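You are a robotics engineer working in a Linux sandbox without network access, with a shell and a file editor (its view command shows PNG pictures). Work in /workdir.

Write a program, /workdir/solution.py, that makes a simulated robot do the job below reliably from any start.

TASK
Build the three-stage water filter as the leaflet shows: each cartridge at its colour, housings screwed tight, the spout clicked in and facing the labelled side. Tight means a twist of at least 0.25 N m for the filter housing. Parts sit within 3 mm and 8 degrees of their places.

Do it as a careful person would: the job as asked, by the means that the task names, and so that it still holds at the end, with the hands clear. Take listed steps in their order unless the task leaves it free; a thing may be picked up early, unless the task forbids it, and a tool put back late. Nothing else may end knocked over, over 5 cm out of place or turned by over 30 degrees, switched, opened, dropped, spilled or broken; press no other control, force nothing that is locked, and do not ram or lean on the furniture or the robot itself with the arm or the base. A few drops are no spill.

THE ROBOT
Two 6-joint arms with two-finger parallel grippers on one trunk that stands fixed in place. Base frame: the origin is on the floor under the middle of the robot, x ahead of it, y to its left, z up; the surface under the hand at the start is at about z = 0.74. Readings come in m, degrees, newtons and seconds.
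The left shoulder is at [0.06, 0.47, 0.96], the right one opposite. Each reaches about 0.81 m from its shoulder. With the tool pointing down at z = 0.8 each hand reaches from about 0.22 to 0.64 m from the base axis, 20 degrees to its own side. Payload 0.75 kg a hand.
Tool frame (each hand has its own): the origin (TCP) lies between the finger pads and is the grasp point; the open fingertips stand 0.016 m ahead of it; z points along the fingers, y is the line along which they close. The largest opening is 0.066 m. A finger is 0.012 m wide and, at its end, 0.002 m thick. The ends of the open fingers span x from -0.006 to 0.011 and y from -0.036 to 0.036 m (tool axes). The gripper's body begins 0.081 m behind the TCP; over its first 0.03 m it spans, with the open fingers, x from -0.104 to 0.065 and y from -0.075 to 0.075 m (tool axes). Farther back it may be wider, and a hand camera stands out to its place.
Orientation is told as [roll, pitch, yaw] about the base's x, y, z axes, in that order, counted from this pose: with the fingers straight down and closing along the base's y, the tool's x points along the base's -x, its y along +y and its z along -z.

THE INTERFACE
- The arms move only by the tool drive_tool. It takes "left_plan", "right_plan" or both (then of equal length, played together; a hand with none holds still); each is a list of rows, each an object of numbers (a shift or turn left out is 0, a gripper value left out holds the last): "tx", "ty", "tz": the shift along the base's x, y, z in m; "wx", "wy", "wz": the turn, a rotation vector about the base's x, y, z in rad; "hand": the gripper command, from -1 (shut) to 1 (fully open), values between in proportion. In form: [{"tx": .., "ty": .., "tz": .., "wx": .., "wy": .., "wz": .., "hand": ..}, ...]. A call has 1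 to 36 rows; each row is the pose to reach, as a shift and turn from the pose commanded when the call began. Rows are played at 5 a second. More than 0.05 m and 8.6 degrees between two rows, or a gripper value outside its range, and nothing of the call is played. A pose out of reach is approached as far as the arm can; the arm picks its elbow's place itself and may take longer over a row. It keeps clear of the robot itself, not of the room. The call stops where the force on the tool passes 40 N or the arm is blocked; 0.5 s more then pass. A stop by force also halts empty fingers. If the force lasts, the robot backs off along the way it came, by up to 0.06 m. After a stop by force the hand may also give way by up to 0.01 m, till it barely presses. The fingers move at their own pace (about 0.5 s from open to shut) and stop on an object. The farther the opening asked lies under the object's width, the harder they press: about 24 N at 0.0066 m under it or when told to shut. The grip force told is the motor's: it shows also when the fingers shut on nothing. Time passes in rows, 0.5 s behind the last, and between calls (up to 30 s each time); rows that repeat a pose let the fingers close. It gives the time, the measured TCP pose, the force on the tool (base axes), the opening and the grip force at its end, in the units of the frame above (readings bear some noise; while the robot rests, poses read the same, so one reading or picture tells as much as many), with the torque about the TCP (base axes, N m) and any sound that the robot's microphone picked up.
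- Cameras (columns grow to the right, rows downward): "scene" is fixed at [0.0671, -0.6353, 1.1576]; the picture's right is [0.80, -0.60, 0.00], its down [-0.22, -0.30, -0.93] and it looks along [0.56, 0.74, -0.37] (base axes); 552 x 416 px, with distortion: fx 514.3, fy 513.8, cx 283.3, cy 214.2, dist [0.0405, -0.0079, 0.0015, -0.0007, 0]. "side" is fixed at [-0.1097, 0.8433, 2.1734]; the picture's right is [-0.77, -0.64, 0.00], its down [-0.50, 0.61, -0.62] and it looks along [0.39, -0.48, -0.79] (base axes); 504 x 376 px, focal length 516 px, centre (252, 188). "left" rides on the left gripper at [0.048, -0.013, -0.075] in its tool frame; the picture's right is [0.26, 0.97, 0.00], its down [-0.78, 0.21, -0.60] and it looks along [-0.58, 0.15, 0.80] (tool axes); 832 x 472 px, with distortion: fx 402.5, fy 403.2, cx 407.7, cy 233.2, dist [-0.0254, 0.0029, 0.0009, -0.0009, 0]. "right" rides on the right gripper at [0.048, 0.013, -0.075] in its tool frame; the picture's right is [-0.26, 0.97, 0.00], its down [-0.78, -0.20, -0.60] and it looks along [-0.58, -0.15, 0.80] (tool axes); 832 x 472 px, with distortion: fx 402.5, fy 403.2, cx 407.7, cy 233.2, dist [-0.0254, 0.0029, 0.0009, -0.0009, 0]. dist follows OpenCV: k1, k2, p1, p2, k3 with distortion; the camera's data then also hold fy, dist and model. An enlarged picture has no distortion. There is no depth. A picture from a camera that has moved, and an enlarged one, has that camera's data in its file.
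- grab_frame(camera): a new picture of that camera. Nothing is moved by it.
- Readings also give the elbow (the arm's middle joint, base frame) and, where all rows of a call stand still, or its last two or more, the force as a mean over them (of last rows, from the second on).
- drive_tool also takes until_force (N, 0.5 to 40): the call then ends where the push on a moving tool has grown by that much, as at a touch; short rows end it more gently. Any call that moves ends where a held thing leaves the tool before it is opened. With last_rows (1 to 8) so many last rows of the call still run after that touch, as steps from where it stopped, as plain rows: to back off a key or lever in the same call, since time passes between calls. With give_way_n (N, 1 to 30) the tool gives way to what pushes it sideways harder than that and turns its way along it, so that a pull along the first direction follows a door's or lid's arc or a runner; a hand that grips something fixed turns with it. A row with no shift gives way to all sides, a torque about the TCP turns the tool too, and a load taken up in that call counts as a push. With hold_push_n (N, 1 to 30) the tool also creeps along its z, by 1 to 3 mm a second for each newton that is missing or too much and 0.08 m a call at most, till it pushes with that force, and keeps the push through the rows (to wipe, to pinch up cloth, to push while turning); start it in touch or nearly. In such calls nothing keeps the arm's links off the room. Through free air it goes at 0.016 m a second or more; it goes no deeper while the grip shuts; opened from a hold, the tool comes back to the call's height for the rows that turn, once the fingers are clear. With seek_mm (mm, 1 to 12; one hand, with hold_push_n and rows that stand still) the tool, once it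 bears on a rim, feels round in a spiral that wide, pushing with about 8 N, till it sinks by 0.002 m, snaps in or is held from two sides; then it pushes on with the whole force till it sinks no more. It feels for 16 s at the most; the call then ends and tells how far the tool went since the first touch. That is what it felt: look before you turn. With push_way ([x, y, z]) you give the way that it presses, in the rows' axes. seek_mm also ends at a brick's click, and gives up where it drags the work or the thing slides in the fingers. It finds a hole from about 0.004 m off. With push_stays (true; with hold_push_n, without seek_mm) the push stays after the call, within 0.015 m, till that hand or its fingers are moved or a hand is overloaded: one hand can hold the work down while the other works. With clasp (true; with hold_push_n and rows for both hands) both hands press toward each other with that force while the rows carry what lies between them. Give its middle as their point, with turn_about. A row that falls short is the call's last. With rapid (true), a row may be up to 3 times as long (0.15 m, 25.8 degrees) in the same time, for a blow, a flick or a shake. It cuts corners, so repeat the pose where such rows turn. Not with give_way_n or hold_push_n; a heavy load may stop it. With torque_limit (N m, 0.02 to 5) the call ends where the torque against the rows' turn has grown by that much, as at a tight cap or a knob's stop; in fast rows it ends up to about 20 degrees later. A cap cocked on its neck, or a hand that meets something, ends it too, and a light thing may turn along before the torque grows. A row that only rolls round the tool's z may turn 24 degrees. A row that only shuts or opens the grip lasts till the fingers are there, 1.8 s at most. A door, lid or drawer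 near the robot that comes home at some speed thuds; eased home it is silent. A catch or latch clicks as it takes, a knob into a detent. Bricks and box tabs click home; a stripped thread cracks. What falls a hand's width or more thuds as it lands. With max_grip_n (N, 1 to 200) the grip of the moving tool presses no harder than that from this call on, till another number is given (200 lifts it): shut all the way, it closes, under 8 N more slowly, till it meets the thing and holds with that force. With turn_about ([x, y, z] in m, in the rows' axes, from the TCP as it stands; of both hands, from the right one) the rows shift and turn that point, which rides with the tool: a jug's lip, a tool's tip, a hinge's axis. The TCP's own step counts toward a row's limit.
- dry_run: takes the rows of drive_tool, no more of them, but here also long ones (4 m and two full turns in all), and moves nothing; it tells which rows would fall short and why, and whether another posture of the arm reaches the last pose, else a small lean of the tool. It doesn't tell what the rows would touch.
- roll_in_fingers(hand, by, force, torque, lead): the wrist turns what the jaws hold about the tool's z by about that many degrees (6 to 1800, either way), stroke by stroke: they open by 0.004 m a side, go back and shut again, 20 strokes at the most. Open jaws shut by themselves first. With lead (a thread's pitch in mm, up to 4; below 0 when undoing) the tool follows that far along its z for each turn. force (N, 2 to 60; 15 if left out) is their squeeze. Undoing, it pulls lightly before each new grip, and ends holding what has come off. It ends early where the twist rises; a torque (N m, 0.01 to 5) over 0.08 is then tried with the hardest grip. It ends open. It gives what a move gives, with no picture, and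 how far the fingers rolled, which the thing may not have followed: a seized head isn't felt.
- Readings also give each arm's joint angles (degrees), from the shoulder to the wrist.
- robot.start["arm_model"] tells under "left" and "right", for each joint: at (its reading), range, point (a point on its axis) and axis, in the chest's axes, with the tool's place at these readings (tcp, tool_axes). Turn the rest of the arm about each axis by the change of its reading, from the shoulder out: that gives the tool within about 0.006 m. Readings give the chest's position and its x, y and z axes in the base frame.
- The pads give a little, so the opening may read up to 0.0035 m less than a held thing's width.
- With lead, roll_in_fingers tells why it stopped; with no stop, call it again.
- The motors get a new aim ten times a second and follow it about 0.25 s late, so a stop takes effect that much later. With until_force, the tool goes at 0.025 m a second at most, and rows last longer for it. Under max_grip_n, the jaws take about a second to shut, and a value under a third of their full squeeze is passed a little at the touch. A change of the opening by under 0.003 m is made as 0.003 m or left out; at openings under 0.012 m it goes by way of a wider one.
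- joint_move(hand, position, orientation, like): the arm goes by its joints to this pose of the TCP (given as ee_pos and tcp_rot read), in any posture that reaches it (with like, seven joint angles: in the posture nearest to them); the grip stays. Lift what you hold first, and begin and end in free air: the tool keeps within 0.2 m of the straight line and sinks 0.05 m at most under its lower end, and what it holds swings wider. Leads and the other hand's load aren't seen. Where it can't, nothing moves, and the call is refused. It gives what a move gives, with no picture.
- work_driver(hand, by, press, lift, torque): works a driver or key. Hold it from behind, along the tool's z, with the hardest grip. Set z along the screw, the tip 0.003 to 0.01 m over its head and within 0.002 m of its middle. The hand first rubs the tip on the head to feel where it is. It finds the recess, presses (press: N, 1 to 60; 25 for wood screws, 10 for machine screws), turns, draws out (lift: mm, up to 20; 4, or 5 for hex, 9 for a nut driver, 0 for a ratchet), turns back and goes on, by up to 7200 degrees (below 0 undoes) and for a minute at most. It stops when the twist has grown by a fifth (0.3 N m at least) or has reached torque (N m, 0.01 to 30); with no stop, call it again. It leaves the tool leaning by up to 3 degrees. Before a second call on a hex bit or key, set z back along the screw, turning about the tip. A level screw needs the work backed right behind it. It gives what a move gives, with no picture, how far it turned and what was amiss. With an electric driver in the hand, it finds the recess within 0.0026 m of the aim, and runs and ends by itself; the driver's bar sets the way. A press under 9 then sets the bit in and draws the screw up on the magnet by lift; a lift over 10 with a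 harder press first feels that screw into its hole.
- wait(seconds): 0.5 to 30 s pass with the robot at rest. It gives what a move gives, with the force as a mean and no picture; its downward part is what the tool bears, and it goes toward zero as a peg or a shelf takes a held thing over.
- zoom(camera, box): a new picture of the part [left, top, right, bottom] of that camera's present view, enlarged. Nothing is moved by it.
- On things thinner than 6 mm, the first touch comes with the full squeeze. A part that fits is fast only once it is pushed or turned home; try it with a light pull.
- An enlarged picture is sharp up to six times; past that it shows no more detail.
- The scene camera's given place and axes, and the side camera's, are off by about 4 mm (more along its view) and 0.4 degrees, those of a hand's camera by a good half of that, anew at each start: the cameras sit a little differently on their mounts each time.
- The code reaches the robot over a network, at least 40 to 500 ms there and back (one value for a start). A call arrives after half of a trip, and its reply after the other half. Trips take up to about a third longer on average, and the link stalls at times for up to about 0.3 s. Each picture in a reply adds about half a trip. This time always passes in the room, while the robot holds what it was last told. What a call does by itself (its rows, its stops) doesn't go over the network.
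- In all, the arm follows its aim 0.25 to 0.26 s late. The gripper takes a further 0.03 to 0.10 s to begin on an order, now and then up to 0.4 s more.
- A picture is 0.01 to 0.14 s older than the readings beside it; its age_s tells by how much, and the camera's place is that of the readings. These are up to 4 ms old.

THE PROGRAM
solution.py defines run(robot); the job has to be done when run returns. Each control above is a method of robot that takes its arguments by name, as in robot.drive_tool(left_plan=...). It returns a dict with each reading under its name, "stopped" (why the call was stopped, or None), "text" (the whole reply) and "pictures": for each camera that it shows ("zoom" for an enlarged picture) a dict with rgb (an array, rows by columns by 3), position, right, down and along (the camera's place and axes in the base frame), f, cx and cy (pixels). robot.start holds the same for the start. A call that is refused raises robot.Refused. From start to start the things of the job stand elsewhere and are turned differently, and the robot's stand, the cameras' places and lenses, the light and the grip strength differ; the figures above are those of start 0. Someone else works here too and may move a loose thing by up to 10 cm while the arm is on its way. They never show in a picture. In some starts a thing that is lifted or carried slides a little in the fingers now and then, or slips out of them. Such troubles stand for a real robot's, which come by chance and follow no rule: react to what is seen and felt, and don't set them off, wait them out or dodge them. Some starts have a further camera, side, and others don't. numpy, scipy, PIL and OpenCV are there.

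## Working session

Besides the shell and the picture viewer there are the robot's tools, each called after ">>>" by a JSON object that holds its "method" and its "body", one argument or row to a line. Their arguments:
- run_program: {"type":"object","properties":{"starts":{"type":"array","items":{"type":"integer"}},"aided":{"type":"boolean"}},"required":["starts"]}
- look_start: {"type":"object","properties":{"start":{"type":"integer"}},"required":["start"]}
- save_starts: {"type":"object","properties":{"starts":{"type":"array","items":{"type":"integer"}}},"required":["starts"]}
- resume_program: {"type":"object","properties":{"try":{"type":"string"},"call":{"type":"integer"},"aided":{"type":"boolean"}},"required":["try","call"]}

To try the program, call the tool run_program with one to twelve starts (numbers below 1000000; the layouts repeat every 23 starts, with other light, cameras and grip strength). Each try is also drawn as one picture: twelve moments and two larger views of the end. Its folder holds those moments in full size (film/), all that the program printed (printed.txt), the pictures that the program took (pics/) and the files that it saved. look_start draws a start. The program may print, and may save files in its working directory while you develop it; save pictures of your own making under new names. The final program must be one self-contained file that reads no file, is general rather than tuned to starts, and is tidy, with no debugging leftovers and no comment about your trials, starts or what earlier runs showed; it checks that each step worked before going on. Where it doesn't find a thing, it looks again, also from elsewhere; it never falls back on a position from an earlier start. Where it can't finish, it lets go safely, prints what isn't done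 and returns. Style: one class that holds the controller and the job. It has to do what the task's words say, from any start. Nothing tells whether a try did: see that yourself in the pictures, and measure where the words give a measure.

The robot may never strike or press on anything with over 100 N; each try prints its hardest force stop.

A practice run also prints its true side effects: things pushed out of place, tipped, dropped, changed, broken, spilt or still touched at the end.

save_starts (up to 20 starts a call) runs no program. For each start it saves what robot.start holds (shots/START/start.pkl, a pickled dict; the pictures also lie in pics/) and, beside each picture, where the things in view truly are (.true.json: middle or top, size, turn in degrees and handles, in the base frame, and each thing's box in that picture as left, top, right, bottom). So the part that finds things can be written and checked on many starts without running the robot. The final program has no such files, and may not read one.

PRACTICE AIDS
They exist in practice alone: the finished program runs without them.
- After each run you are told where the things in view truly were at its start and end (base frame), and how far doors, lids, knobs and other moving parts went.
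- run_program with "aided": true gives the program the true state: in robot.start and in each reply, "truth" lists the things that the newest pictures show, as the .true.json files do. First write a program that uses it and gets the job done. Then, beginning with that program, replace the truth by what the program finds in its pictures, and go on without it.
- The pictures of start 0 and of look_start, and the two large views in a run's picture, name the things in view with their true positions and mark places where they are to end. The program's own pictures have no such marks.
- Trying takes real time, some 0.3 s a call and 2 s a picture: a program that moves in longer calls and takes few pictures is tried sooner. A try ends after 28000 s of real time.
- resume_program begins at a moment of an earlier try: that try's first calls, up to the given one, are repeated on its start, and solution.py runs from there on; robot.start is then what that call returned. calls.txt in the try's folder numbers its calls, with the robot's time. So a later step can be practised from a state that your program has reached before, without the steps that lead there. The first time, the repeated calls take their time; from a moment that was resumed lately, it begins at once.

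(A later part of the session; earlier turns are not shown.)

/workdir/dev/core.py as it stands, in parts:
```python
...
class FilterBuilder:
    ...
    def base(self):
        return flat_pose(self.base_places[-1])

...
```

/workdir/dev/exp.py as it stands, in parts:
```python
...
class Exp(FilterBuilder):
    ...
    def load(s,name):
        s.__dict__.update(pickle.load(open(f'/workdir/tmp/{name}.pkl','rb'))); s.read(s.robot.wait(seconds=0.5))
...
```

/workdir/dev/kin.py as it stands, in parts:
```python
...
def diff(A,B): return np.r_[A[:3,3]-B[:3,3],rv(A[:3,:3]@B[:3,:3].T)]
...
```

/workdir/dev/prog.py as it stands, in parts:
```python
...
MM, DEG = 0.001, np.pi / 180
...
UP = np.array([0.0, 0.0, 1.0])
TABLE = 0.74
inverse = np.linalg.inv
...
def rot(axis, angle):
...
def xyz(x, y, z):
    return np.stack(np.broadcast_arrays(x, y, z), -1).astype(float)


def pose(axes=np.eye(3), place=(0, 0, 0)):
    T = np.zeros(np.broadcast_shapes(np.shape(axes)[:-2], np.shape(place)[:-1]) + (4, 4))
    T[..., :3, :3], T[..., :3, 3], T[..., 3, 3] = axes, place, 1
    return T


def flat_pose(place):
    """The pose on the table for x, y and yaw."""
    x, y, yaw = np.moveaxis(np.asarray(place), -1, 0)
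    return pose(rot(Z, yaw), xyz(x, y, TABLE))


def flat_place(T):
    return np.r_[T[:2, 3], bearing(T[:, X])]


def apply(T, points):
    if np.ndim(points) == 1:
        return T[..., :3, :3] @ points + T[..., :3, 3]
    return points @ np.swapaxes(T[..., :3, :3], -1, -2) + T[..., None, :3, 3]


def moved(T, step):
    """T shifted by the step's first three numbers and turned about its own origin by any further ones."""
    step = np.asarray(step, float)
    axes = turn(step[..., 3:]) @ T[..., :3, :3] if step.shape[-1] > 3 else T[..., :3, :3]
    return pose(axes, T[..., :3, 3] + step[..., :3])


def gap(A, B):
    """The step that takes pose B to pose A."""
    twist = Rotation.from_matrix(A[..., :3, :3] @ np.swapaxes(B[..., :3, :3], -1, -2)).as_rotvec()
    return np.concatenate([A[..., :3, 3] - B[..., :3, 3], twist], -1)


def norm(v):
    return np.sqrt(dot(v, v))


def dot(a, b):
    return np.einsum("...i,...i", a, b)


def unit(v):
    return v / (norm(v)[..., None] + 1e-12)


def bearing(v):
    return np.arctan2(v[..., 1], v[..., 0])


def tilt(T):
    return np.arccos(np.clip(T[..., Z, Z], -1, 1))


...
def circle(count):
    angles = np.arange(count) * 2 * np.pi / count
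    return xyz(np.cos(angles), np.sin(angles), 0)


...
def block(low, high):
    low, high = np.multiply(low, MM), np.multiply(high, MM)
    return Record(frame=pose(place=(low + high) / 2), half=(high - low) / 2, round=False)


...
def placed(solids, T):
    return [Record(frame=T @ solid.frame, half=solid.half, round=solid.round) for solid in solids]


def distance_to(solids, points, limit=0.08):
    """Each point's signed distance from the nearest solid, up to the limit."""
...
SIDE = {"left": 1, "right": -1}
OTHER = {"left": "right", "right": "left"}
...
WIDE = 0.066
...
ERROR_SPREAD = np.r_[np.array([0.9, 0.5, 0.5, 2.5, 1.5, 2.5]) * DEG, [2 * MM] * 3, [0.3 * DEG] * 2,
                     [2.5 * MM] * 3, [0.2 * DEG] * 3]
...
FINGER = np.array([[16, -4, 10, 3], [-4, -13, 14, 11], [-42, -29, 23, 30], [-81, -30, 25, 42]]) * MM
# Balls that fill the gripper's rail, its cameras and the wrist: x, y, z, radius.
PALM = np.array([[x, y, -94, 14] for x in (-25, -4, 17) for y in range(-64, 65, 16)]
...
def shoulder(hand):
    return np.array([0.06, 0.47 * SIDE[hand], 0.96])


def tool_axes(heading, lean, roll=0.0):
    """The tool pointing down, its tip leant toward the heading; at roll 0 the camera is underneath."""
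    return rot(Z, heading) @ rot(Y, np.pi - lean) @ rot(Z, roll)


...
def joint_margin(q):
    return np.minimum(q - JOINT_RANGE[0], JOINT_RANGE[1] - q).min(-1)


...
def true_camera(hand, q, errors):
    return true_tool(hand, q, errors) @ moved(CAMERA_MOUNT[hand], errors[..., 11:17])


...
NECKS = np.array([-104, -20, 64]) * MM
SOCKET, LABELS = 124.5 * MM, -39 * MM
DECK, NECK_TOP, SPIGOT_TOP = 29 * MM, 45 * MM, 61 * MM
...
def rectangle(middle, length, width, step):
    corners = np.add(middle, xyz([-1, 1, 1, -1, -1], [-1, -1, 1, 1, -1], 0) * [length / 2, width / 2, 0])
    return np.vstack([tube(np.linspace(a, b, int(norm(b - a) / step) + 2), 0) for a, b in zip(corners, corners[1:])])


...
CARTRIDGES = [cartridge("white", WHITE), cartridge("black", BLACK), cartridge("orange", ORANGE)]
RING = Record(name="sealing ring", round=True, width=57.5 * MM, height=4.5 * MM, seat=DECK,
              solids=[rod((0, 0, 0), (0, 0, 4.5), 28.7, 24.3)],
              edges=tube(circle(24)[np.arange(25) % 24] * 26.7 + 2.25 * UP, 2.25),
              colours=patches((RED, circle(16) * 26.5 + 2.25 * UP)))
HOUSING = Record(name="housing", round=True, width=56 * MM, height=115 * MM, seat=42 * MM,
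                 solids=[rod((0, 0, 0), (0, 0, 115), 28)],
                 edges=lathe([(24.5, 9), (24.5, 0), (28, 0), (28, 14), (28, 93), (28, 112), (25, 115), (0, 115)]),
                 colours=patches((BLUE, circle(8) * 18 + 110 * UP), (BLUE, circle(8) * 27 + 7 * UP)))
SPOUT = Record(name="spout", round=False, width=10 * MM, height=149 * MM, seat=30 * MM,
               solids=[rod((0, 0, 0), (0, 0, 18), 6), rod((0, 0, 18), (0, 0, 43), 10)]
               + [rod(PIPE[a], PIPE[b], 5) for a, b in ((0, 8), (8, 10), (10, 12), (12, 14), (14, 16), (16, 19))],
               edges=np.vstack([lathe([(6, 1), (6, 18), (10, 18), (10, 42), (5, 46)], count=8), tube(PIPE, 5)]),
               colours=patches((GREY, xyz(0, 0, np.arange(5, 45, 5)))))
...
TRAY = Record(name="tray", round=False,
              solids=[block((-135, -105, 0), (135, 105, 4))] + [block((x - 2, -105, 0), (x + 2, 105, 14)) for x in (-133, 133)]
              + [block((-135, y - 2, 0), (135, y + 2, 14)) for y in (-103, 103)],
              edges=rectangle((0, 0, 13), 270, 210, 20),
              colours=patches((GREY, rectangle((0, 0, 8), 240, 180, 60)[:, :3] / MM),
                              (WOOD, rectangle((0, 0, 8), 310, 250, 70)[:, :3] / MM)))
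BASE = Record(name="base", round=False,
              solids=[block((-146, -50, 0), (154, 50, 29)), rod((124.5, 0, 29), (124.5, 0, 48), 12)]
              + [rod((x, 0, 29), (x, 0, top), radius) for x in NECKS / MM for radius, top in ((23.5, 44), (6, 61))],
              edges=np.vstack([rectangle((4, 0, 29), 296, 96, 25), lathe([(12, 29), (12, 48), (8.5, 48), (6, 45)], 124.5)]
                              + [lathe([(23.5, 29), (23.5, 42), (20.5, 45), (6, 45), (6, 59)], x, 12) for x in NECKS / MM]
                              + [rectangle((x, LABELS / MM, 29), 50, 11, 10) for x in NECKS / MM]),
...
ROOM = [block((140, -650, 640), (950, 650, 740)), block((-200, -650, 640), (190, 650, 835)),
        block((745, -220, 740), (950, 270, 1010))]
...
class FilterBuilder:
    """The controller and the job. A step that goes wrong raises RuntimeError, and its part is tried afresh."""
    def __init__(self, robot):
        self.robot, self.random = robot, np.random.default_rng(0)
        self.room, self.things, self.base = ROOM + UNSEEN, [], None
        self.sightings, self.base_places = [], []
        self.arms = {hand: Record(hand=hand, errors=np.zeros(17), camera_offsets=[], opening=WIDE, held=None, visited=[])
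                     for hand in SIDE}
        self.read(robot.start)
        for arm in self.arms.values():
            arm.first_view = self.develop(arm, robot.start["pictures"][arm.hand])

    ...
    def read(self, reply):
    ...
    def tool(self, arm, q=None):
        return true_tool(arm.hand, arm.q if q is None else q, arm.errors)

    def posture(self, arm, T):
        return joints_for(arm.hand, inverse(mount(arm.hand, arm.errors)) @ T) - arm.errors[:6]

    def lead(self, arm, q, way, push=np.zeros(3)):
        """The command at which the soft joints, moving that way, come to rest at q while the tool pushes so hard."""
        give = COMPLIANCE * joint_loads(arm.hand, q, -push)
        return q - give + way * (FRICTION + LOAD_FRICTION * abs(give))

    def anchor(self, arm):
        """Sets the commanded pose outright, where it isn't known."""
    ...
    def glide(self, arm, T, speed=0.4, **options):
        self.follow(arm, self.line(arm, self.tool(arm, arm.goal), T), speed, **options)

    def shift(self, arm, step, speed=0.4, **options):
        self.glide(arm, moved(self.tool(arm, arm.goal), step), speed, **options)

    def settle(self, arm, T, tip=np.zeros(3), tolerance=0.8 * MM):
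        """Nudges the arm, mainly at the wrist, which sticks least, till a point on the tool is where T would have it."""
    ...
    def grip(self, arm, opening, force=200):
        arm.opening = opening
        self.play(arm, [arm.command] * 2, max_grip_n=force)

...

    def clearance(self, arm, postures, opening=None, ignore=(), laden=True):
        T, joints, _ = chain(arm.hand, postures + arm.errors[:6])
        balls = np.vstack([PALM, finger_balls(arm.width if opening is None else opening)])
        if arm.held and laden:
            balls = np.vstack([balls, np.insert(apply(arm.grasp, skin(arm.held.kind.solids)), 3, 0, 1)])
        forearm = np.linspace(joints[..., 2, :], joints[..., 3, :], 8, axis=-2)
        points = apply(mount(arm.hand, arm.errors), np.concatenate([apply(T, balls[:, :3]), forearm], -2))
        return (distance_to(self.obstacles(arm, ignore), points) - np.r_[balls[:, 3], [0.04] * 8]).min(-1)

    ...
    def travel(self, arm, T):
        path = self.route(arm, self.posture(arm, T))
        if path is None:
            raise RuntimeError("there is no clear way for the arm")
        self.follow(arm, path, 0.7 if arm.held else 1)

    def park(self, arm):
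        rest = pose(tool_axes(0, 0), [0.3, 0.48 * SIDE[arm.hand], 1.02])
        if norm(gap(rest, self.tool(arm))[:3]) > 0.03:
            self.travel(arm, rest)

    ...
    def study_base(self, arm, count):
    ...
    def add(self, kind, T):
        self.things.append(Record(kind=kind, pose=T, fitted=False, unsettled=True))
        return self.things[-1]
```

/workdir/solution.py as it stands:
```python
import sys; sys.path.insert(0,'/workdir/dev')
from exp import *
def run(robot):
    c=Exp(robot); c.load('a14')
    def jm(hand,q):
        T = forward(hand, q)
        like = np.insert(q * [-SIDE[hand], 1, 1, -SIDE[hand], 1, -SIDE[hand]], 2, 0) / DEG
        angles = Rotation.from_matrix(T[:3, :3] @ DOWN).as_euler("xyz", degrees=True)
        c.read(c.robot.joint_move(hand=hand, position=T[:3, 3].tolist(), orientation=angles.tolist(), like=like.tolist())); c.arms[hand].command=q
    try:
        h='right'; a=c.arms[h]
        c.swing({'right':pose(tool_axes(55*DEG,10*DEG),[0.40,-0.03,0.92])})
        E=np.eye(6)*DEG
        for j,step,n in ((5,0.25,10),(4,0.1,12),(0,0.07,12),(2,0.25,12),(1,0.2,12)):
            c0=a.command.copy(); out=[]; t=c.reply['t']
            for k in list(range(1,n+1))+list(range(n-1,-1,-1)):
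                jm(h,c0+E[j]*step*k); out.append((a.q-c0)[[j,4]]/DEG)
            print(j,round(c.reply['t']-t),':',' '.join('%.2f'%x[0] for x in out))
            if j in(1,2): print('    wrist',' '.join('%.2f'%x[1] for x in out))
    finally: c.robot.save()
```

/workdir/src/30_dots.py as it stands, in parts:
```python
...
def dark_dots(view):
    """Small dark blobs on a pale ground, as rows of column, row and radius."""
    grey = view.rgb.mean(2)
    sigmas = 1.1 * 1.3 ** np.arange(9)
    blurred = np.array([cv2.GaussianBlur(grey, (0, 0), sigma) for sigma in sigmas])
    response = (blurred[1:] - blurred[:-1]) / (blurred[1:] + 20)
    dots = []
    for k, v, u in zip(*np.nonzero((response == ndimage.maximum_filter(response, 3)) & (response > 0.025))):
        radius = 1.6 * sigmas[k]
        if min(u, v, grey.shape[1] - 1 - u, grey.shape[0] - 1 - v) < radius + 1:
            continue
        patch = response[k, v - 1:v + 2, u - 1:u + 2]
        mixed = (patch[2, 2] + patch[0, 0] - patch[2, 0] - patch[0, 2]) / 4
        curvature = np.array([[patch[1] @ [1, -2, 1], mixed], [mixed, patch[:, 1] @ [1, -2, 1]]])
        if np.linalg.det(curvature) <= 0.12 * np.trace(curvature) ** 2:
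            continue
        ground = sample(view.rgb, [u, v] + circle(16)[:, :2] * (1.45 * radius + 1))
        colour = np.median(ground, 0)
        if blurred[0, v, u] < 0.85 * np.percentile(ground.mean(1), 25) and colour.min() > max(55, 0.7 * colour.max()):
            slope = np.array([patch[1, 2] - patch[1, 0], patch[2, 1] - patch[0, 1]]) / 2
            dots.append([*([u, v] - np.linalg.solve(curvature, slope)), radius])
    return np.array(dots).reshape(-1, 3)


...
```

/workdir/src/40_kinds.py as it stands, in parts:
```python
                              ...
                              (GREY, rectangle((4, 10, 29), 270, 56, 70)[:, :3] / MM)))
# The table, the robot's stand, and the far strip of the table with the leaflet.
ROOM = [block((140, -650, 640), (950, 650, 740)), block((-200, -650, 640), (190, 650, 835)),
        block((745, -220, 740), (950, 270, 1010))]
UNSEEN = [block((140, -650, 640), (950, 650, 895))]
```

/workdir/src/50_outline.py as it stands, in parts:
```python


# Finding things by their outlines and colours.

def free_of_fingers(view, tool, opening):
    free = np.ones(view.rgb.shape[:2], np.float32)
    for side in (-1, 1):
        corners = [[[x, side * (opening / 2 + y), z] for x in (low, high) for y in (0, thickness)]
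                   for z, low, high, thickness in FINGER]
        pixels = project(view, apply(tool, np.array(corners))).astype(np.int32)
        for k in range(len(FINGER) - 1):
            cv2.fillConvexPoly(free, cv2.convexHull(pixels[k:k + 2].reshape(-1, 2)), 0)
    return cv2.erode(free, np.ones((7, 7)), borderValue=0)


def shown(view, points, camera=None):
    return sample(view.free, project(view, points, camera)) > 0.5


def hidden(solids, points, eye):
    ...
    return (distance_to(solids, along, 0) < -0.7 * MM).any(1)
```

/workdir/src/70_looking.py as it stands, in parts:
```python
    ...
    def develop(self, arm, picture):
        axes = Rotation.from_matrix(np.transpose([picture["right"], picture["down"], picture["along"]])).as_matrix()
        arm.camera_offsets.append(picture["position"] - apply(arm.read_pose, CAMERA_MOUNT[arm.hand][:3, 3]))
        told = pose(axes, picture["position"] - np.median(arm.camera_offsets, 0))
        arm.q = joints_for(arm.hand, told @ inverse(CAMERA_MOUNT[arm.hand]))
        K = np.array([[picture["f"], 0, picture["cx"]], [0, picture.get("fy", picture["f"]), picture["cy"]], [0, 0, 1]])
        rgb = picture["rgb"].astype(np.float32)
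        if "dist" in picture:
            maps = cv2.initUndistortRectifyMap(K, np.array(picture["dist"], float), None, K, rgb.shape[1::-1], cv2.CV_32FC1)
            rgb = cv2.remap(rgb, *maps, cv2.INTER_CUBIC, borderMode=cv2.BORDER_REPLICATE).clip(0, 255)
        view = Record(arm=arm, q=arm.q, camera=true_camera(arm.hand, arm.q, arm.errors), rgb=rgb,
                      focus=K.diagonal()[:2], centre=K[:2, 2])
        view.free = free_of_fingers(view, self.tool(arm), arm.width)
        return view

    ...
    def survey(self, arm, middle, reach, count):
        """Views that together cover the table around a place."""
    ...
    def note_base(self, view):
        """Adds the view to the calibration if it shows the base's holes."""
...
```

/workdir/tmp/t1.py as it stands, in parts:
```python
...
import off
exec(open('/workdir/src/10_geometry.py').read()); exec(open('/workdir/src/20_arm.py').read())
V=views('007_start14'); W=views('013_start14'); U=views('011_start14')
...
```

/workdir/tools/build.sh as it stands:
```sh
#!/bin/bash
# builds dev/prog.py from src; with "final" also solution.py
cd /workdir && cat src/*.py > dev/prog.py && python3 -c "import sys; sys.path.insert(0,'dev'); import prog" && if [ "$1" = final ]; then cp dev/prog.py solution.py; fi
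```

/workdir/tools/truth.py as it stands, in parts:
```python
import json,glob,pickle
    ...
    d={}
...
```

View /workdir/tmp/a.png

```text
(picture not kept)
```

```bash
cd /workdir && python3 - <<'EOF'
p='/workdir/src/40_kinds.py'; s=open(p).read()
s=s.replace('''        block((-200, -200, 640), (130, 200, 1600)), block((745''','''        block((745''').replace("the robot's stand and trunk,","the robot's stand,")
open(p,'w').write(s)
EOF
ls src dev; tail -5 src/40_kinds.py; tools/build.sh && echo ok
```

```text
dev:
__pycache__
core.py
core_v1.py
exp.py
kin.py
off.py
prog.py
showlog.py
vis.py

src:
10_geometry.py
20_arm.py
30_dots.py
40_kinds.py
50_outline.py
60_motion.py
70_looking.py
                              (GREY, rectangle((4, 10, 29), 270, 56, 70)[:, :3] / MM)))
# The table, the robot's stand, and the far strip of the table with the leaflet.
ROOM = [block((140, -650, 640), (950, 650, 740)), block((-200, -650, 640), (190, 650, 835)),
        block((745, -220, 740), (950, 270, 1010))]
UNSEEN = [block((140, -650, 640), (950, 650, 895))]
ok
```

```bash
cd /workdir && cat > src/80_base.py <<'EOF'

    # Bringing the base within reach

    def ease(self, arm, tools, back, opening, ignore):
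        """How well the arm can come to each tool pose from that far back: 1 is comfortably, 0 only just."""
        postures = self.posture(arm, moved(tools, np.multiply.outer([0, 0.5, 1], back + 0 * tools[:, :3, 3])))
        ease = np.minimum(joint_margin(postures).min(0) / (7 * DEG), 1)
        inside = ease > 0
        room = self.clearance(arm, postures[:, inside], opening, ignore, laden=False, tips=False).min(0)
        ease[inside] = np.minimum(ease[inside], room / (8 * MM))
        return ease

    def overreach(self, places):
        """By how much a base at those places is too far: each neck has to be under one upright hand and within the
        reach of both leaning ones, and the socket under the right hand."""
        spots = apply(flat_pose(places), xyz(np.r_[NECKS, SOCKET], 0, 0))[..., :2]
        left, right = (norm(spots - shoulder(hand)[:2]) for hand in SIDE)
        return np.concatenate([np.minimum(left, right)[..., :3] - 0.555, np.maximum(left, right)[..., :3] - 0.675,
                               right[..., 3:] - 0.57], -1).max(-1)

    def slides(self):
        """Straight slides of one neck that the base has room for, the most useful first: neck, way, length."""
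        step, ways = 0.005, circle(36)[:, :2]
        others = ROOM[1:] + [solid for thing in self.things if thing is not self.base
                             for solid in placed(thing.kind.solids, thing.pose)]
        rim = np.vstack([rectangle((4, 0, z), 304, 104, 25)[:, :3] for z in (10, 28)])
        places = [np.broadcast_to(flat_place(self.base.pose), (3, len(ways), 3))]
        for _ in range(60):
            yaw = places[-1][..., 2]
            lever = NECKS[:, None, None] * rot(Z, yaw)[..., :2, X]
            swing = step * dot(lever, ways @ [[0, -1], [1, 0]]) / (0.11 ** 2 + dot(lever, lever))
            middle = places[-1][..., :2] + lever + step * ways - NECKS[:, None, None] * rot(Z, yaw + swing)[..., :2, X]
            places.append(np.dstack([middle, yaw + swing]))
        lengths = step * np.arange(len(places))[:, None, None]
        room = distance_to(others, apply(flat_pose(places), rim)).min(-1)
        blocked = np.cumsum(room < np.minimum(room[0] - 2 * MM, 0.018), 0) > 0
        cost = np.maximum(self.overreach(places), -0.02) + 0.05 * lengths + 0.4 * np.maximum(0.04 - room, 0) + blocked
        for neck, way in zip(*np.unravel_index(np.argsort(cost.min(0), axis=None), cost.shape[1:])):
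            if cost[:, neck, way].argmin() > 1:
                yield neck, np.r_[ways[way], 0], step * cost[:, neck, way].argmin()

    def plan_slide(self):
        """The jaws hold a neck firmly only along the line on which they close."""
        for neck, way, length in self.slides():
            skew, lean, roll = (a.ravel() * DEG for a in np.meshgrid([-22, -11, 0, 11, 22], range(-50, 51, 10), [0, 180]))
            tools = pose(tool_axes(bearing(way) + np.pi / 2 + skew, lean, roll),
                         apply(self.base.pose, xyz(NECKS[neck], 0, DECK + 9 * MM + 4 * MM * abs(lean)))) @ pose(place=-FINGERTIP)
            pull = way * min(length, 0.1)
            options = []
            for arm in self.arms.values():
                ease = np.minimum(self.ease(arm, tools, 0.05 * UP, WIDE, ()),
                                  self.ease(arm, moved(tools, pull), 0.05 * UP, WIDE, [self.base]))
                merit = np.where(ease > 0.2, ease - abs(skew) - 0.3 * abs(lean), -np.inf)
                options.append((merit.max(), arm, tools[merit.argmax()], pull))
            merit, *plan = max(options, key=lambda option: option[0])
            if merit > -np.inf:
                return plan
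        raise RuntimeError("the base can't be slid within reach")

    def slide_base(self):
        arm, T, pull = self.plan_slide()
        self.park(self.arms[OTHER[arm.hand]])
        self.travel(arm, moved(T, 0.05 * UP))
        self.glide(arm, T, 0.3)
        self.settle(arm, T, FINGERTIP, 1.5 * MM)
        self.grip(arm, 0)
        self.base.unsettled = True
        if abs(arm.width - 46 * MM) > 5 * MM:
            raise RuntimeError("the fingers missed the base's neck")
        self.shift(arm, pull, 0.25, push=self.drag * unit(pull))
        forces = np.arange(5.0, 30)
        self.drag = forces[np.argmin([norm(self.lead(arm, arm.q, arm.way, force * unit(pull))[:3] - arm.command[:3])
                                      for force in forces])]
        self.anchor(arm)
        self.base.pose = moved(self.base.pose, gap(self.tool(arm), T)[:3] * [1, 1, 0])
        self.grip(arm, WIDE)
        self.shift(arm, 0.05 * UP)
        self.study_base(arm, 2)
EOF
python3 - <<'EOF'
p='/workdir/src/60_motion.py'; s=open(p).read()
s=s.replace("ignore=(), laden=True):","ignore=(), laden=True, tips=True):")
s=s.replace("""        if arm.held and laden:
""","""        if not tips:
            balls[:, 3] -= np.clip(balls[:, Z] + 4 * MM, 0, 9 * MM)
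        if arm.held and laden:
""")
s=s.replace("self.sightings, self.base_places = [], []","self.sightings, self.base_places, self.drag = [], [], 16.0")
open(p,'w').write(s)
p='/workdir/src/20_arm.py'; s=open(p).read()
s=s.replace("# Balls that fill","FINGERTIP = np.array([2, 0, 9]) * MM\n# Balls that fill")
open(p,'w').write(s)
EOF
tools/build.sh
cat > dev/devc.py <<'EOF'
from prog import *
import prog, pickle, time, traceback
np.set_printoptions(precision=2,suppress=True,linewidth=200)
KINDS={'white':CARTRIDGES[0],'black':CARTRIDGES[1],'orange':CARTRIDGES[2],'sealing':RING,'filter housing':HOUSING,'filter spout':SPOUT,'tray':TRAY,'filter base':BASE}
def true_thing(t):
    kind=[k for n,k in KINDS.items() if (n in t['name'] if n=='tray' else t['name'].startswith(n))][-1]; c=np.array(t['centre']); yaw=t['yaw']*DEG
    if kind is TRAY: T=flat_pose([c[0],c[1],yaw+np.pi/2])
    elif kind is BASE: T=flat_pose([c[0],c[1],yaw])@pose(place=[-.004,0,0])
    elif kind is SPOUT: T=pose(rot(Z,yaw-np.pi/2),c)@pose(place=[-.028,0,-.0745])
    elif t['tilt']>45: T=pose(rot(Z,yaw)@rot(Y,np.pi/2),c)@pose(place=-UP*kind.height/2)
    else: T=pose(place=c-UP*kind.height/2)
    return kind,T
class Log:
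    def __init__(s,robot): s.r=robot; s.start=robot.start; s.Refused=robot.Refused; s.log=[]; s.n=0; s.last=robot.start
    def __getattr__(s,name):
        def f(**kw):
            s.n+=1; r=s.last=getattr(s.r,name)(**kw)
            s.log.append(dict(n=s.n,call=name,kw=kw,r={k:v for k,v in r.items() if k!='pictures'},cpu=time.process_time())); return r
        return f
class Dev(FilterBuilder):
    def __init__(s,robot):
        s.meta=[]; s.tag='start'; super().__init__(Log(robot))
    def develop(s,arm,picture):
        v=super().develop(arm,picture); v.n=s.robot.n
        s.meta.append(dict(n=s.robot.n,hand=arm.hand,q=v.q,errors=arm.errors.copy(),width=arm.width,tag=s.tag,truth=s.robot.last.get('truth'),zoom='dist' not in picture,
                           things=[(t.kind.name,t.pose.copy()) for t in s.things],held=arm.held and (arm.held.kind.name,arm.grasp.copy())))
        return v
    def truth(s,name='',cam='side'):
        return [t for t in s.robot.grab_frame(camera=cam)['truth'] if name in t['name']]
    def all_truth(s):
        d={}
        for r in [s.robot.start]+[e['r'] for e in s.robot.log]:
            for t in r.get('truth') or []: d[t['name'],tuple(np.round(np.array(t['centre'])/.02))]=t
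        return list(d.values())
    def say(s,a,tag=''):
        r=s.reply; T=s.tool(a); h=a.hand
        extra=[f'{k}: {v}' for k,v in r.items() if not k.startswith(('left_','right_','chest')) and k not in('t','text','truth','pictures') and 'allow a turn' not in k and v]
        print(tag,h[0],s.robot.n,r['t'],T[:3,3]*1000,'z',T[:3,2],'w %.1f'%(a.width*1000),r[h+'_finger_force'],'F',r[h+'_contact_force'],r[h+'_ft_torque'],'lag',(a.q-a.command)/DEG,*extra)
    def save(s):
        pickle.dump(dict(log=s.robot.log,meta=s.meta,errors={h:a.errors for h,a in s.arms.items()},places=s.base_places),open('log.pkl','wb')); print('cpu %.0f calls %d t %.0f'%(time.process_time(),s.robot.n,s.reply['t']))
    def dump(s,name):
        pickle.dump({k:v for k,v in s.__dict__.items() if k not in('robot','meta')},open(f'/workdir/tmp/{name}.pkl','wb')); print('DUMP',name,s.robot.n)
EOF
cat > tmp/drag.py <<'EOF'
import sys; sys.path[:0]=['/workdir/dev','/workdir/tools']
from devc import *
from truth import truth
for st in range(20):
    c=FilterBuilder(Record(start=pickle.load(open(f'/workdir/shots/{st}/start.pkl','rb')))); c.room=ROOM
    for a in c.arms.values(): a.q=c.posture(a,pose(tool_axes(0,0),[0.3,0.48*SIDE[a.hand],1.02]))
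    tr=truth(st)
    for t in tr:
        th=c.add(*true_thing(t))
        if th.kind is BASE: c.base=th
    names=[t['name'] for t in tr]
    if 'cartridge tray' not in names:
        r=[t for t in tr if 'ring' in t['name'] or 'cartridge' in t['name']]; c.add(TRAY,flat_pose([*np.mean([t['centre'] for t in r],0)[:2],r[0]['yaw']*DEG+np.pi/2]))
    if 'housing tray' not in names:
        t=[t for t in tr if 'spout' in t['name']][0]; c.add(TRAY,flat_pose([*t['centre'][:2],t['yaw']*DEG+np.pi/2])@pose(place=[0,.055,0]))
    out=[]; t0=time.time()
    for k in range(8):
        p=flat_place(c.base.pose)
        if c.overreach(p)<0: break
        try: arm,T,pull=c.plan_slide()
        except RuntimeError as e: out.append(str(e)); break
        n=apply(inverse(c.base.pose)@T,FINGERTIP)[0]
        for i in range(20):
            lever=n*rot(Z,p[2])[:2,0]; d=pull[:2]/20; sw=(lever[0]*d[1]-lever[1]*d[0])/(.11**2+n*n)
            p=np.r_[p[:2]+lever+d-n*rot(Z,p[2]+sw)[:2,0],p[2]+sw]
        c.base.pose=flat_pose(p); out.append('%s n%.0f %.0f@%.0f l%.0f'%(arm.hand[0],n*1000,norm(pull)*1000,bearing(pull)/DEG,180-tilt(T)/DEG))
    print(st,p*[1000,1000,1/DEG],'over %.0f'%(c.overreach(p)*1000),out,'%.1fs'%(time.time()-t0))
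EOF
python3 tmp/drag.py
```

```text
0 [361.32  -0.92 143.06] over 10 ['l n-20 100@-170 l30', 'l n-20 55@-160 l10', 'r n-104 15@20 l0', 'r n-20 10@-140 l0', "the base can't be slid within reach"] 1.6s
1 [349.08 -24.85 -46.01] over -19 ['l n64 100@-160 l50', 'l n64 100@-160 l30'] 0.6s
2 [368.55 -27.73 154.24] over 10 ['l n64 100@-170 l20', 'l n64 100@-160 l0', 'l n64 75@-140 l0', "the base can't be slid within reach"] 1.3s
3 [ 343.31   -6.72 -119.57] over -10 ['l n64 100@-140 l20', 'r n-104 100@140 l30', 'r n-104 100@140 l30'] 0.9s
4 [ 345.67  -41.92 -107.27] over -21 ['l n-104 100@180 l40', 'l n-104 95@180 l10'] 0.7s
5 [359.27 -95.12   0.44] over -4 ['r n64 100@-160 l30', 'r n-104 35@140 l10'] 0.6s
6 [343.     8.3  -52.37] over -20 ['l n64 100@-150 l30', 'l n64 100@-150 l20', 'r n64 30@-150 l0'] 1.0s
7 [361.1  -17.53 142.97] over -4 ['l n64 100@180 l40', 'l n64 100@-170 l10', 'l n64 100@-160 l0', 'l n64 25@-130 l0'] 1.3s
8 [362.87   7.13 -74.  ] over -21 ['l n64 100@-160 l40', 'l n-20 65@170 l10'] 0.6s
9 [268.28 -65.89  91.06] over -1 ['r n64 100@170 l40', 'l n64 100@180 l10', 'r n-20 100@-170 l0', 'r n-104 30@-160 l0'] 1.3s
10 [344.04 -40.65 -95.61] over -22 ['r n-20 100@180 l30', 'r n-20 85@180 l10'] 0.8s
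11 [360.68  27.54 -80.43] over -11 ['l n64 100@180 l50', 'l n64 100@-160 l20'] 0.7s
12 [364.73  80.83 179.63] over 10 ['l n64 100@-170 l10', 'l n64 100@180 l20', 'l n-104 35@60 l10', 'l n64 25@-160 l10', "the base can't be slid within reach"] 1.6s
13 [346.47   9.06 -92.4 ] over -24 ['l n-20 100@180 l40', 'l n-20 100@-170 l10', 'l n-20 40@-160 l0'] 1.0s
14 [ 361.23   18.33 -144.58] over -4 ['l n-104 100@170 l50', 'l n-104 30@170 l0', 'l n64 10@-40 l0', 'l n-104 10@180 l0'] 1.2s
15 [ 363.5  -124.89   21.25] over 3 ['l n64 100@-130 l30', 'r n-20 80@-140 l0', 'r n64 10@-30 l0', 'r n-104 10@130 l0', "the base can't be slid within reach"] 1.6s
16 [360.42 -25.66 -28.58] over -8 ['l n64 100@-130 l20', 'l n64 100@-130 l20', 'l n64 50@-130 l30', 'l n-104 100@80 l0', 'l n-20 20@-110 l0'] 1.5s
17 [358.34   7.22 -60.62] over -20 ['r n64 100@180 l20', 'r n64 65@180 l0'] 0.6s
18 [ 356.95  -52.39 -106.36] over -21 ['l n-20 100@-160 l20', 'l n-20 60@-140 l10'] 0.6s
19 [367.07 -30.66 -39.34] over -17 ['l n64 100@-150 l40', 'l n64 100@-150 l30'] 0.6s
```

```bash
cd /workdir && python3 - <<'EOF'
p='/workdir/src/80_base.py'; s=open(p).read()
a=s.index("    def overreach"); b=s.index("    def plan_slide")
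s=s[:a]+'''    def slides(self):
        """Slides of one neck that the base has room for, in the order of how well two more would then place it."""
        others = ROOM[1:] + [solid for thing in self.things if thing is not self.base
                             for solid in placed(thing.kind.solids, thing.pose)]
        chart = distance_to(others, xyz(*np.mgrid[0:1:0.004, -1:1:0.004, TABLE + 0.012:TABLE + 0.03:0.016]), 0.1).min(-1)
        places, costs = slide_results(flat_place(self.base.pose), chart)
        moves = np.argwhere(np.isfinite(costs) & (np.arange(len(SLIDE_LENGTHS)) % 2 == 1)[:, None, None])
        places, costs = places[tuple(moves.T)], costs[tuple(moves.T)]
        merits = costs
        for extra in (0.004, 0.008, 0.012):
            further, later = (a.reshape(-1, *a.shape[3:]) for a in slide_results(places, chart))
            places, merits = further[later.argmin(0), range(len(moves))], np.minimum(merits, later.min(0) + extra)
        for length, neck, way in moves[np.argsort(merits + 0.05 * costs)]:
            yield neck, SLIDE_WAYS[way], SLIDE_LENGTHS[length]

'''+s[b:]
s=s.replace("pull = way * min(length, 0.1)","pull = way * length").replace("how well two more","how well a few more")
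open(p,'w').write(s)
open('/workdir/src/55_slide.py','w').write('''

# Sliding the base by a neck.

SLIDE_WAYS, SLIDE_LENGTHS = circle(18), np.arange(1, 11) * 0.01


def overreach(places):
    """By how much a base at those places is too far: each neck has to be under one upright hand and within the reach
    of both leaning ones, and the socket under the right hand."""
    spots = apply(flat_pose(places), xyz(np.r_[NECKS, SOCKET], 0, 0))[..., :2]
    left, right = (norm(spots - shoulder(hand)[:2]) for hand in SIDE)
    return np.concatenate([np.minimum(left, right)[..., :3] - 0.555, np.maximum(left, right)[..., :3] - 0.675,
                           right[..., 3:] - 0.57], -1).max(-1)


def slide_results(places, chart):
    """Where the base ends and how bad that is, by length, neck and way. The chart holds the room all over the table."""
    spread = (1,) * (np.ndim(places) - 1)
    necks, ways = NECKS.reshape(3, 1, *spread, 1), SLIDE_WAYS[:, :2].reshape(-1, *spread, 2)
    path = [np.broadcast_to(places, (3, len(ways), *np.shape(places)))]
    reach = []
    for step in np.diff(SLIDE_LENGTHS, prepend=0):
        lever = necks * rot(Z, path[-1][..., 2])[..., :2, X]
        neck = path[-1][..., :2] + lever + step * ways
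        across = ways @ [[0, -1], [1, 0]]
        yaw = path[-1][..., 2] + step * dot(lever, across) / (0.11 ** 2 + dot(lever, lever))
        path.append(np.concatenate([neck - necks * rot(Z, yaw)[..., :2, X], yaw[..., None]], -1))
        reach.append(np.min([norm(neck + lean * across - shoulder(hand)[:2]) for hand in SIDE for lean in (-0.14, 0, 0.14)], 0))
    discs = np.vstack([xyz(np.arange(-96, 105, 25), 0, 50), xyz([-146, -146, 154, 154], [-50, 50, -50, 50], 0)]) * MM
    cells = np.round((apply(flat_pose(path), discs) + [0, 1, 0]) / 0.004).astype(int).clip(0)
    room = (chart[cells[..., X].clip(0, len(chart) - 1), cells[..., Y]] - discs[:, 2]).min(-1)
    barred = np.cumsum((room[1:] < np.minimum(room[0] - 3 * MM, 0.018)) | (np.array(reach) > 0.61), 0) > 0
    cost = np.maximum(overreach(path[1:]), -0.02) + 0.4 * np.maximum(0.04 - room[1:], 0)
    return np.array(path[1:]), np.where(barred, np.inf, cost)
''')
EOF
tools/build.sh; sed -i 's/c.overreach/overreach/g' tmp/drag.py; python3 tmp/drag.py
```

```text
0 [ 341.51    2.4  -121.31] over -18 ['l n64 100@-160 l0', 'r n-104 100@120 l40', 'l n-104 40@80 l0', 'l n64 100@-60 l0', 'l n-104 100@180 l0'] 2.8s
1 [339.78   7.99 -69.12] over -35 ['l n-104 100@120 l0', 'l n64 100@-140 l20', 'r n64 80@-160 l10'] 2.2s
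2 [360.42 -10.87 143.89] over -1 ['l n64 40@180 l30', 'l n64 100@-160 l10', 'l n64 100@-160 l0', 'r n-20 20@-160 l0', 'r n-20 20@100 l0', 'r n-20 20@-100 l0'] 2.6s
3 [ 332.28  -47.2  -101.71] over -33 ['r n64 100@-80 l10', 'r n-104 100@140 l40', 'r n-20 100@160 l10', 'l n-104 100@180 l0'] 2.3s
4 [ 342.81  -42.56 -106.03] over -23 ['l n-104 100@180 l40', 'l n-104 100@180 l10'] 1.3s
5 [371.66 -39.45 -33.61] over -17 ['l n64 80@-140 l50', 'r n-104 60@140 l0', 'r n-104 100@80 l0'] 2.0s
6 [333.13  -8.78 -60.42] over -24 ['l n64 100@-140 l30', 'l n64 100@-160 l20', 'r n64 60@-140 l0'] 1.7s
7 [360.13 -13.29 142.35] over -0 ['l n64 80@-160 l40', 'l n64 100@160 l30', 'l n64 100@-160 l0', 'l n64 60@-140 l0'] 2.0s
8 [337.9   -2.69 -63.06] over -27 ['l n-20 100@-160 l10', 'r n64 80@180 l0'] 1.2s
9 [267.43 -65.06  90.86] over -2 ['r n64 80@160 l40', 'l n64 100@180 l20', 'r n-20 100@-160 l0', 'r n-20 40@180 l0'] 2.1s
10 [329.51 -40.69 -94.24] over -30 ['r n-20 100@180 l30', 'r n-20 100@180 l10'] 0.9s
11 [360.68  27.54 -80.43] over -11 ['l n64 100@180 l50', 'l n64 100@-160 l20'] 1.2s
12 [ 343.38  -35.13 -111.12] over -16 ['l n64 100@180 l10', 'l n-104 40@100 l40', 'l n64 100@-160 l0', 'l n64 100@-80 l0', 'r n64 100@-80 l0', 'r n-104 100@140 l20'] 3.5s
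13 [326.91  19.57 -90.26] over -24 ['l n-20 100@180 l40', 'l n-20 100@180 l10', 'l n-20 60@-160 l0'] 1.6s
14 [ 317.97    7.09 -104.66] over -31 ['l n64 100@-120 l20', 'r n-104 100@160 l30', 'l n-104 100@140 l0'] 2.0s
15 [336.2  -47.89 -53.65] over -25 ['r n-104 100@100 l10', 'l n-104 100@140 l0', 'l n64 100@-120 l10', 'l n64 100@-120 l30'] 2.4s
16 [317.56  36.4  -74.67] over -26 ['l n-104 100@140 l0', 'l n-104 80@80 l0', 'l n64 100@-120 l10', 'l n64 100@-160 l10', 'l n64 80@-140 l0'] 3.2s
17 [346.28   8.77 -63.6 ] over -29 ['r n64 100@180 l20', 'r n64 80@180 l0'] 1.3s
18 [ 341.63   -0.44 -103.03] over -21 ['l n-20 100@180 l20', 'l n-20 60@-160 l0'] 1.1s
19 [366.1  -36.17 -47.76] over -19 ['l n64 100@-120 l40', 'r n64 100@180 l20', 'r n64 40@-140 l0'] 2.0s
```

```bash
cd /workdir && python3 - <<'EOF'
p='/workdir/src/70_looking.py'; s=open(p).read()
s=s.replace('rgb = picture["rgb"].astype(np.float32)','rgb = np.ascontiguousarray(picture["rgb"], np.uint8)').replace("BORDER_REPLICATE).clip(0, 255)","BORDER_REPLICATE)")
s+='''
    def explore(self):
        """Looks the table over from a safe height and calibrates both arms."""
        views = []
        for arm in self.arms.values():
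            self.anchor(arm)
            self.park(arm)
        for arm in self.arms.values():
            views += self.survey(arm, xyz(0.52, 0.31 * SIDE[arm.hand], TABLE), 0.26, 4)
            for _ in range(12):
                views += self.survey(arm, xyz(0.5, 0, TABLE), 0.25, 1)
                if self.note_base(views[-1]) or self.base:
                    break
            else:
                raise RuntimeError("the base isn't to be seen")
            self.study_base(arm, 7)
            self.park(arm)
        for view in views:
            view.camera = true_camera(view.arm.hand, view.q, view.arm.errors)
        return views
'''
open(p,'w').write(s)
p='/workdir/src/50_outline.py'; s=open(p).read()
s=s.replace("np.ones(view.rgb.shape[:2], np.float32)","np.ones(view.rgb.shape[:2], np.uint8)")
open(p,'w').write(s)
p='/workdir/src/30_dots.py'; s=open(p).read()
s=s.replace("view.rgb.mean(2)","view.rgb.mean(2, np.float32)")
open(p,'w').write(s)
EOF
tools/build.sh; cat > solution.py <<'EOF'
import sys; sys.path.insert(0,'/workdir/dev')
from devc import *
def run(robot):
    c=Dev(robot)
    try:
        c.tag='explore'; views=c.explore(); print('survey',[v.n for v in views]); 
        print([(s.hand[0],s.score,round(s.trust,2)) for s in c.sightings]); print(c.robot.n,c.reply['t'],'base',flat_place(c.base.pose)*[1000,1000,1/DEG],c.truth('base')[0]['centre'])
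        for t in c.all_truth():
            if 'base' not in t['name']: c.add(*true_thing(t))
        print(len(c.things)); c.room=ROOM; c.tag='drag'
        for k in range(8):
            if overreach(flat_place(c.base.pose))<0: break
            arm,T,pull=c.plan_slide(); n=apply(inverse(c.base.pose)@T,FINGERTIP); p0=apply(c.base.pose,n)
            c.slide_base()
            print(arm.hand,'neck %.0f lean %.0f pull'%(n[0]*1000,180-tilt(T)/DEG),pull[:2]*1000,'got',(apply(c.base.pose,n)-p0)[:2]*1000,'drag',c.drag,flat_place(c.base.pose)*[1000,1000,1/DEG],'over %.0f'%(1000*overreach(flat_place(c.base.pose))))
        c.tag='recal'
        for arm in c.arms.values():
            c.park(c.arms[OTHER[arm.hand]]); c.study_base(arm,4)
        c.park(arm)
        print([(s.hand[0],s.score,round(s.trust,2)) for s in c.sightings])
        for a in c.arms.values(): print(a.errors/ERROR_SPREAD)
        c.dump('cal%.0f'%(1e4*robot.start['left_ee_pos'][0]))
    except Exception: traceback.print_exc(file=sys.stdout)
    finally: c.save()
EOF
```

```text
(no output)
```

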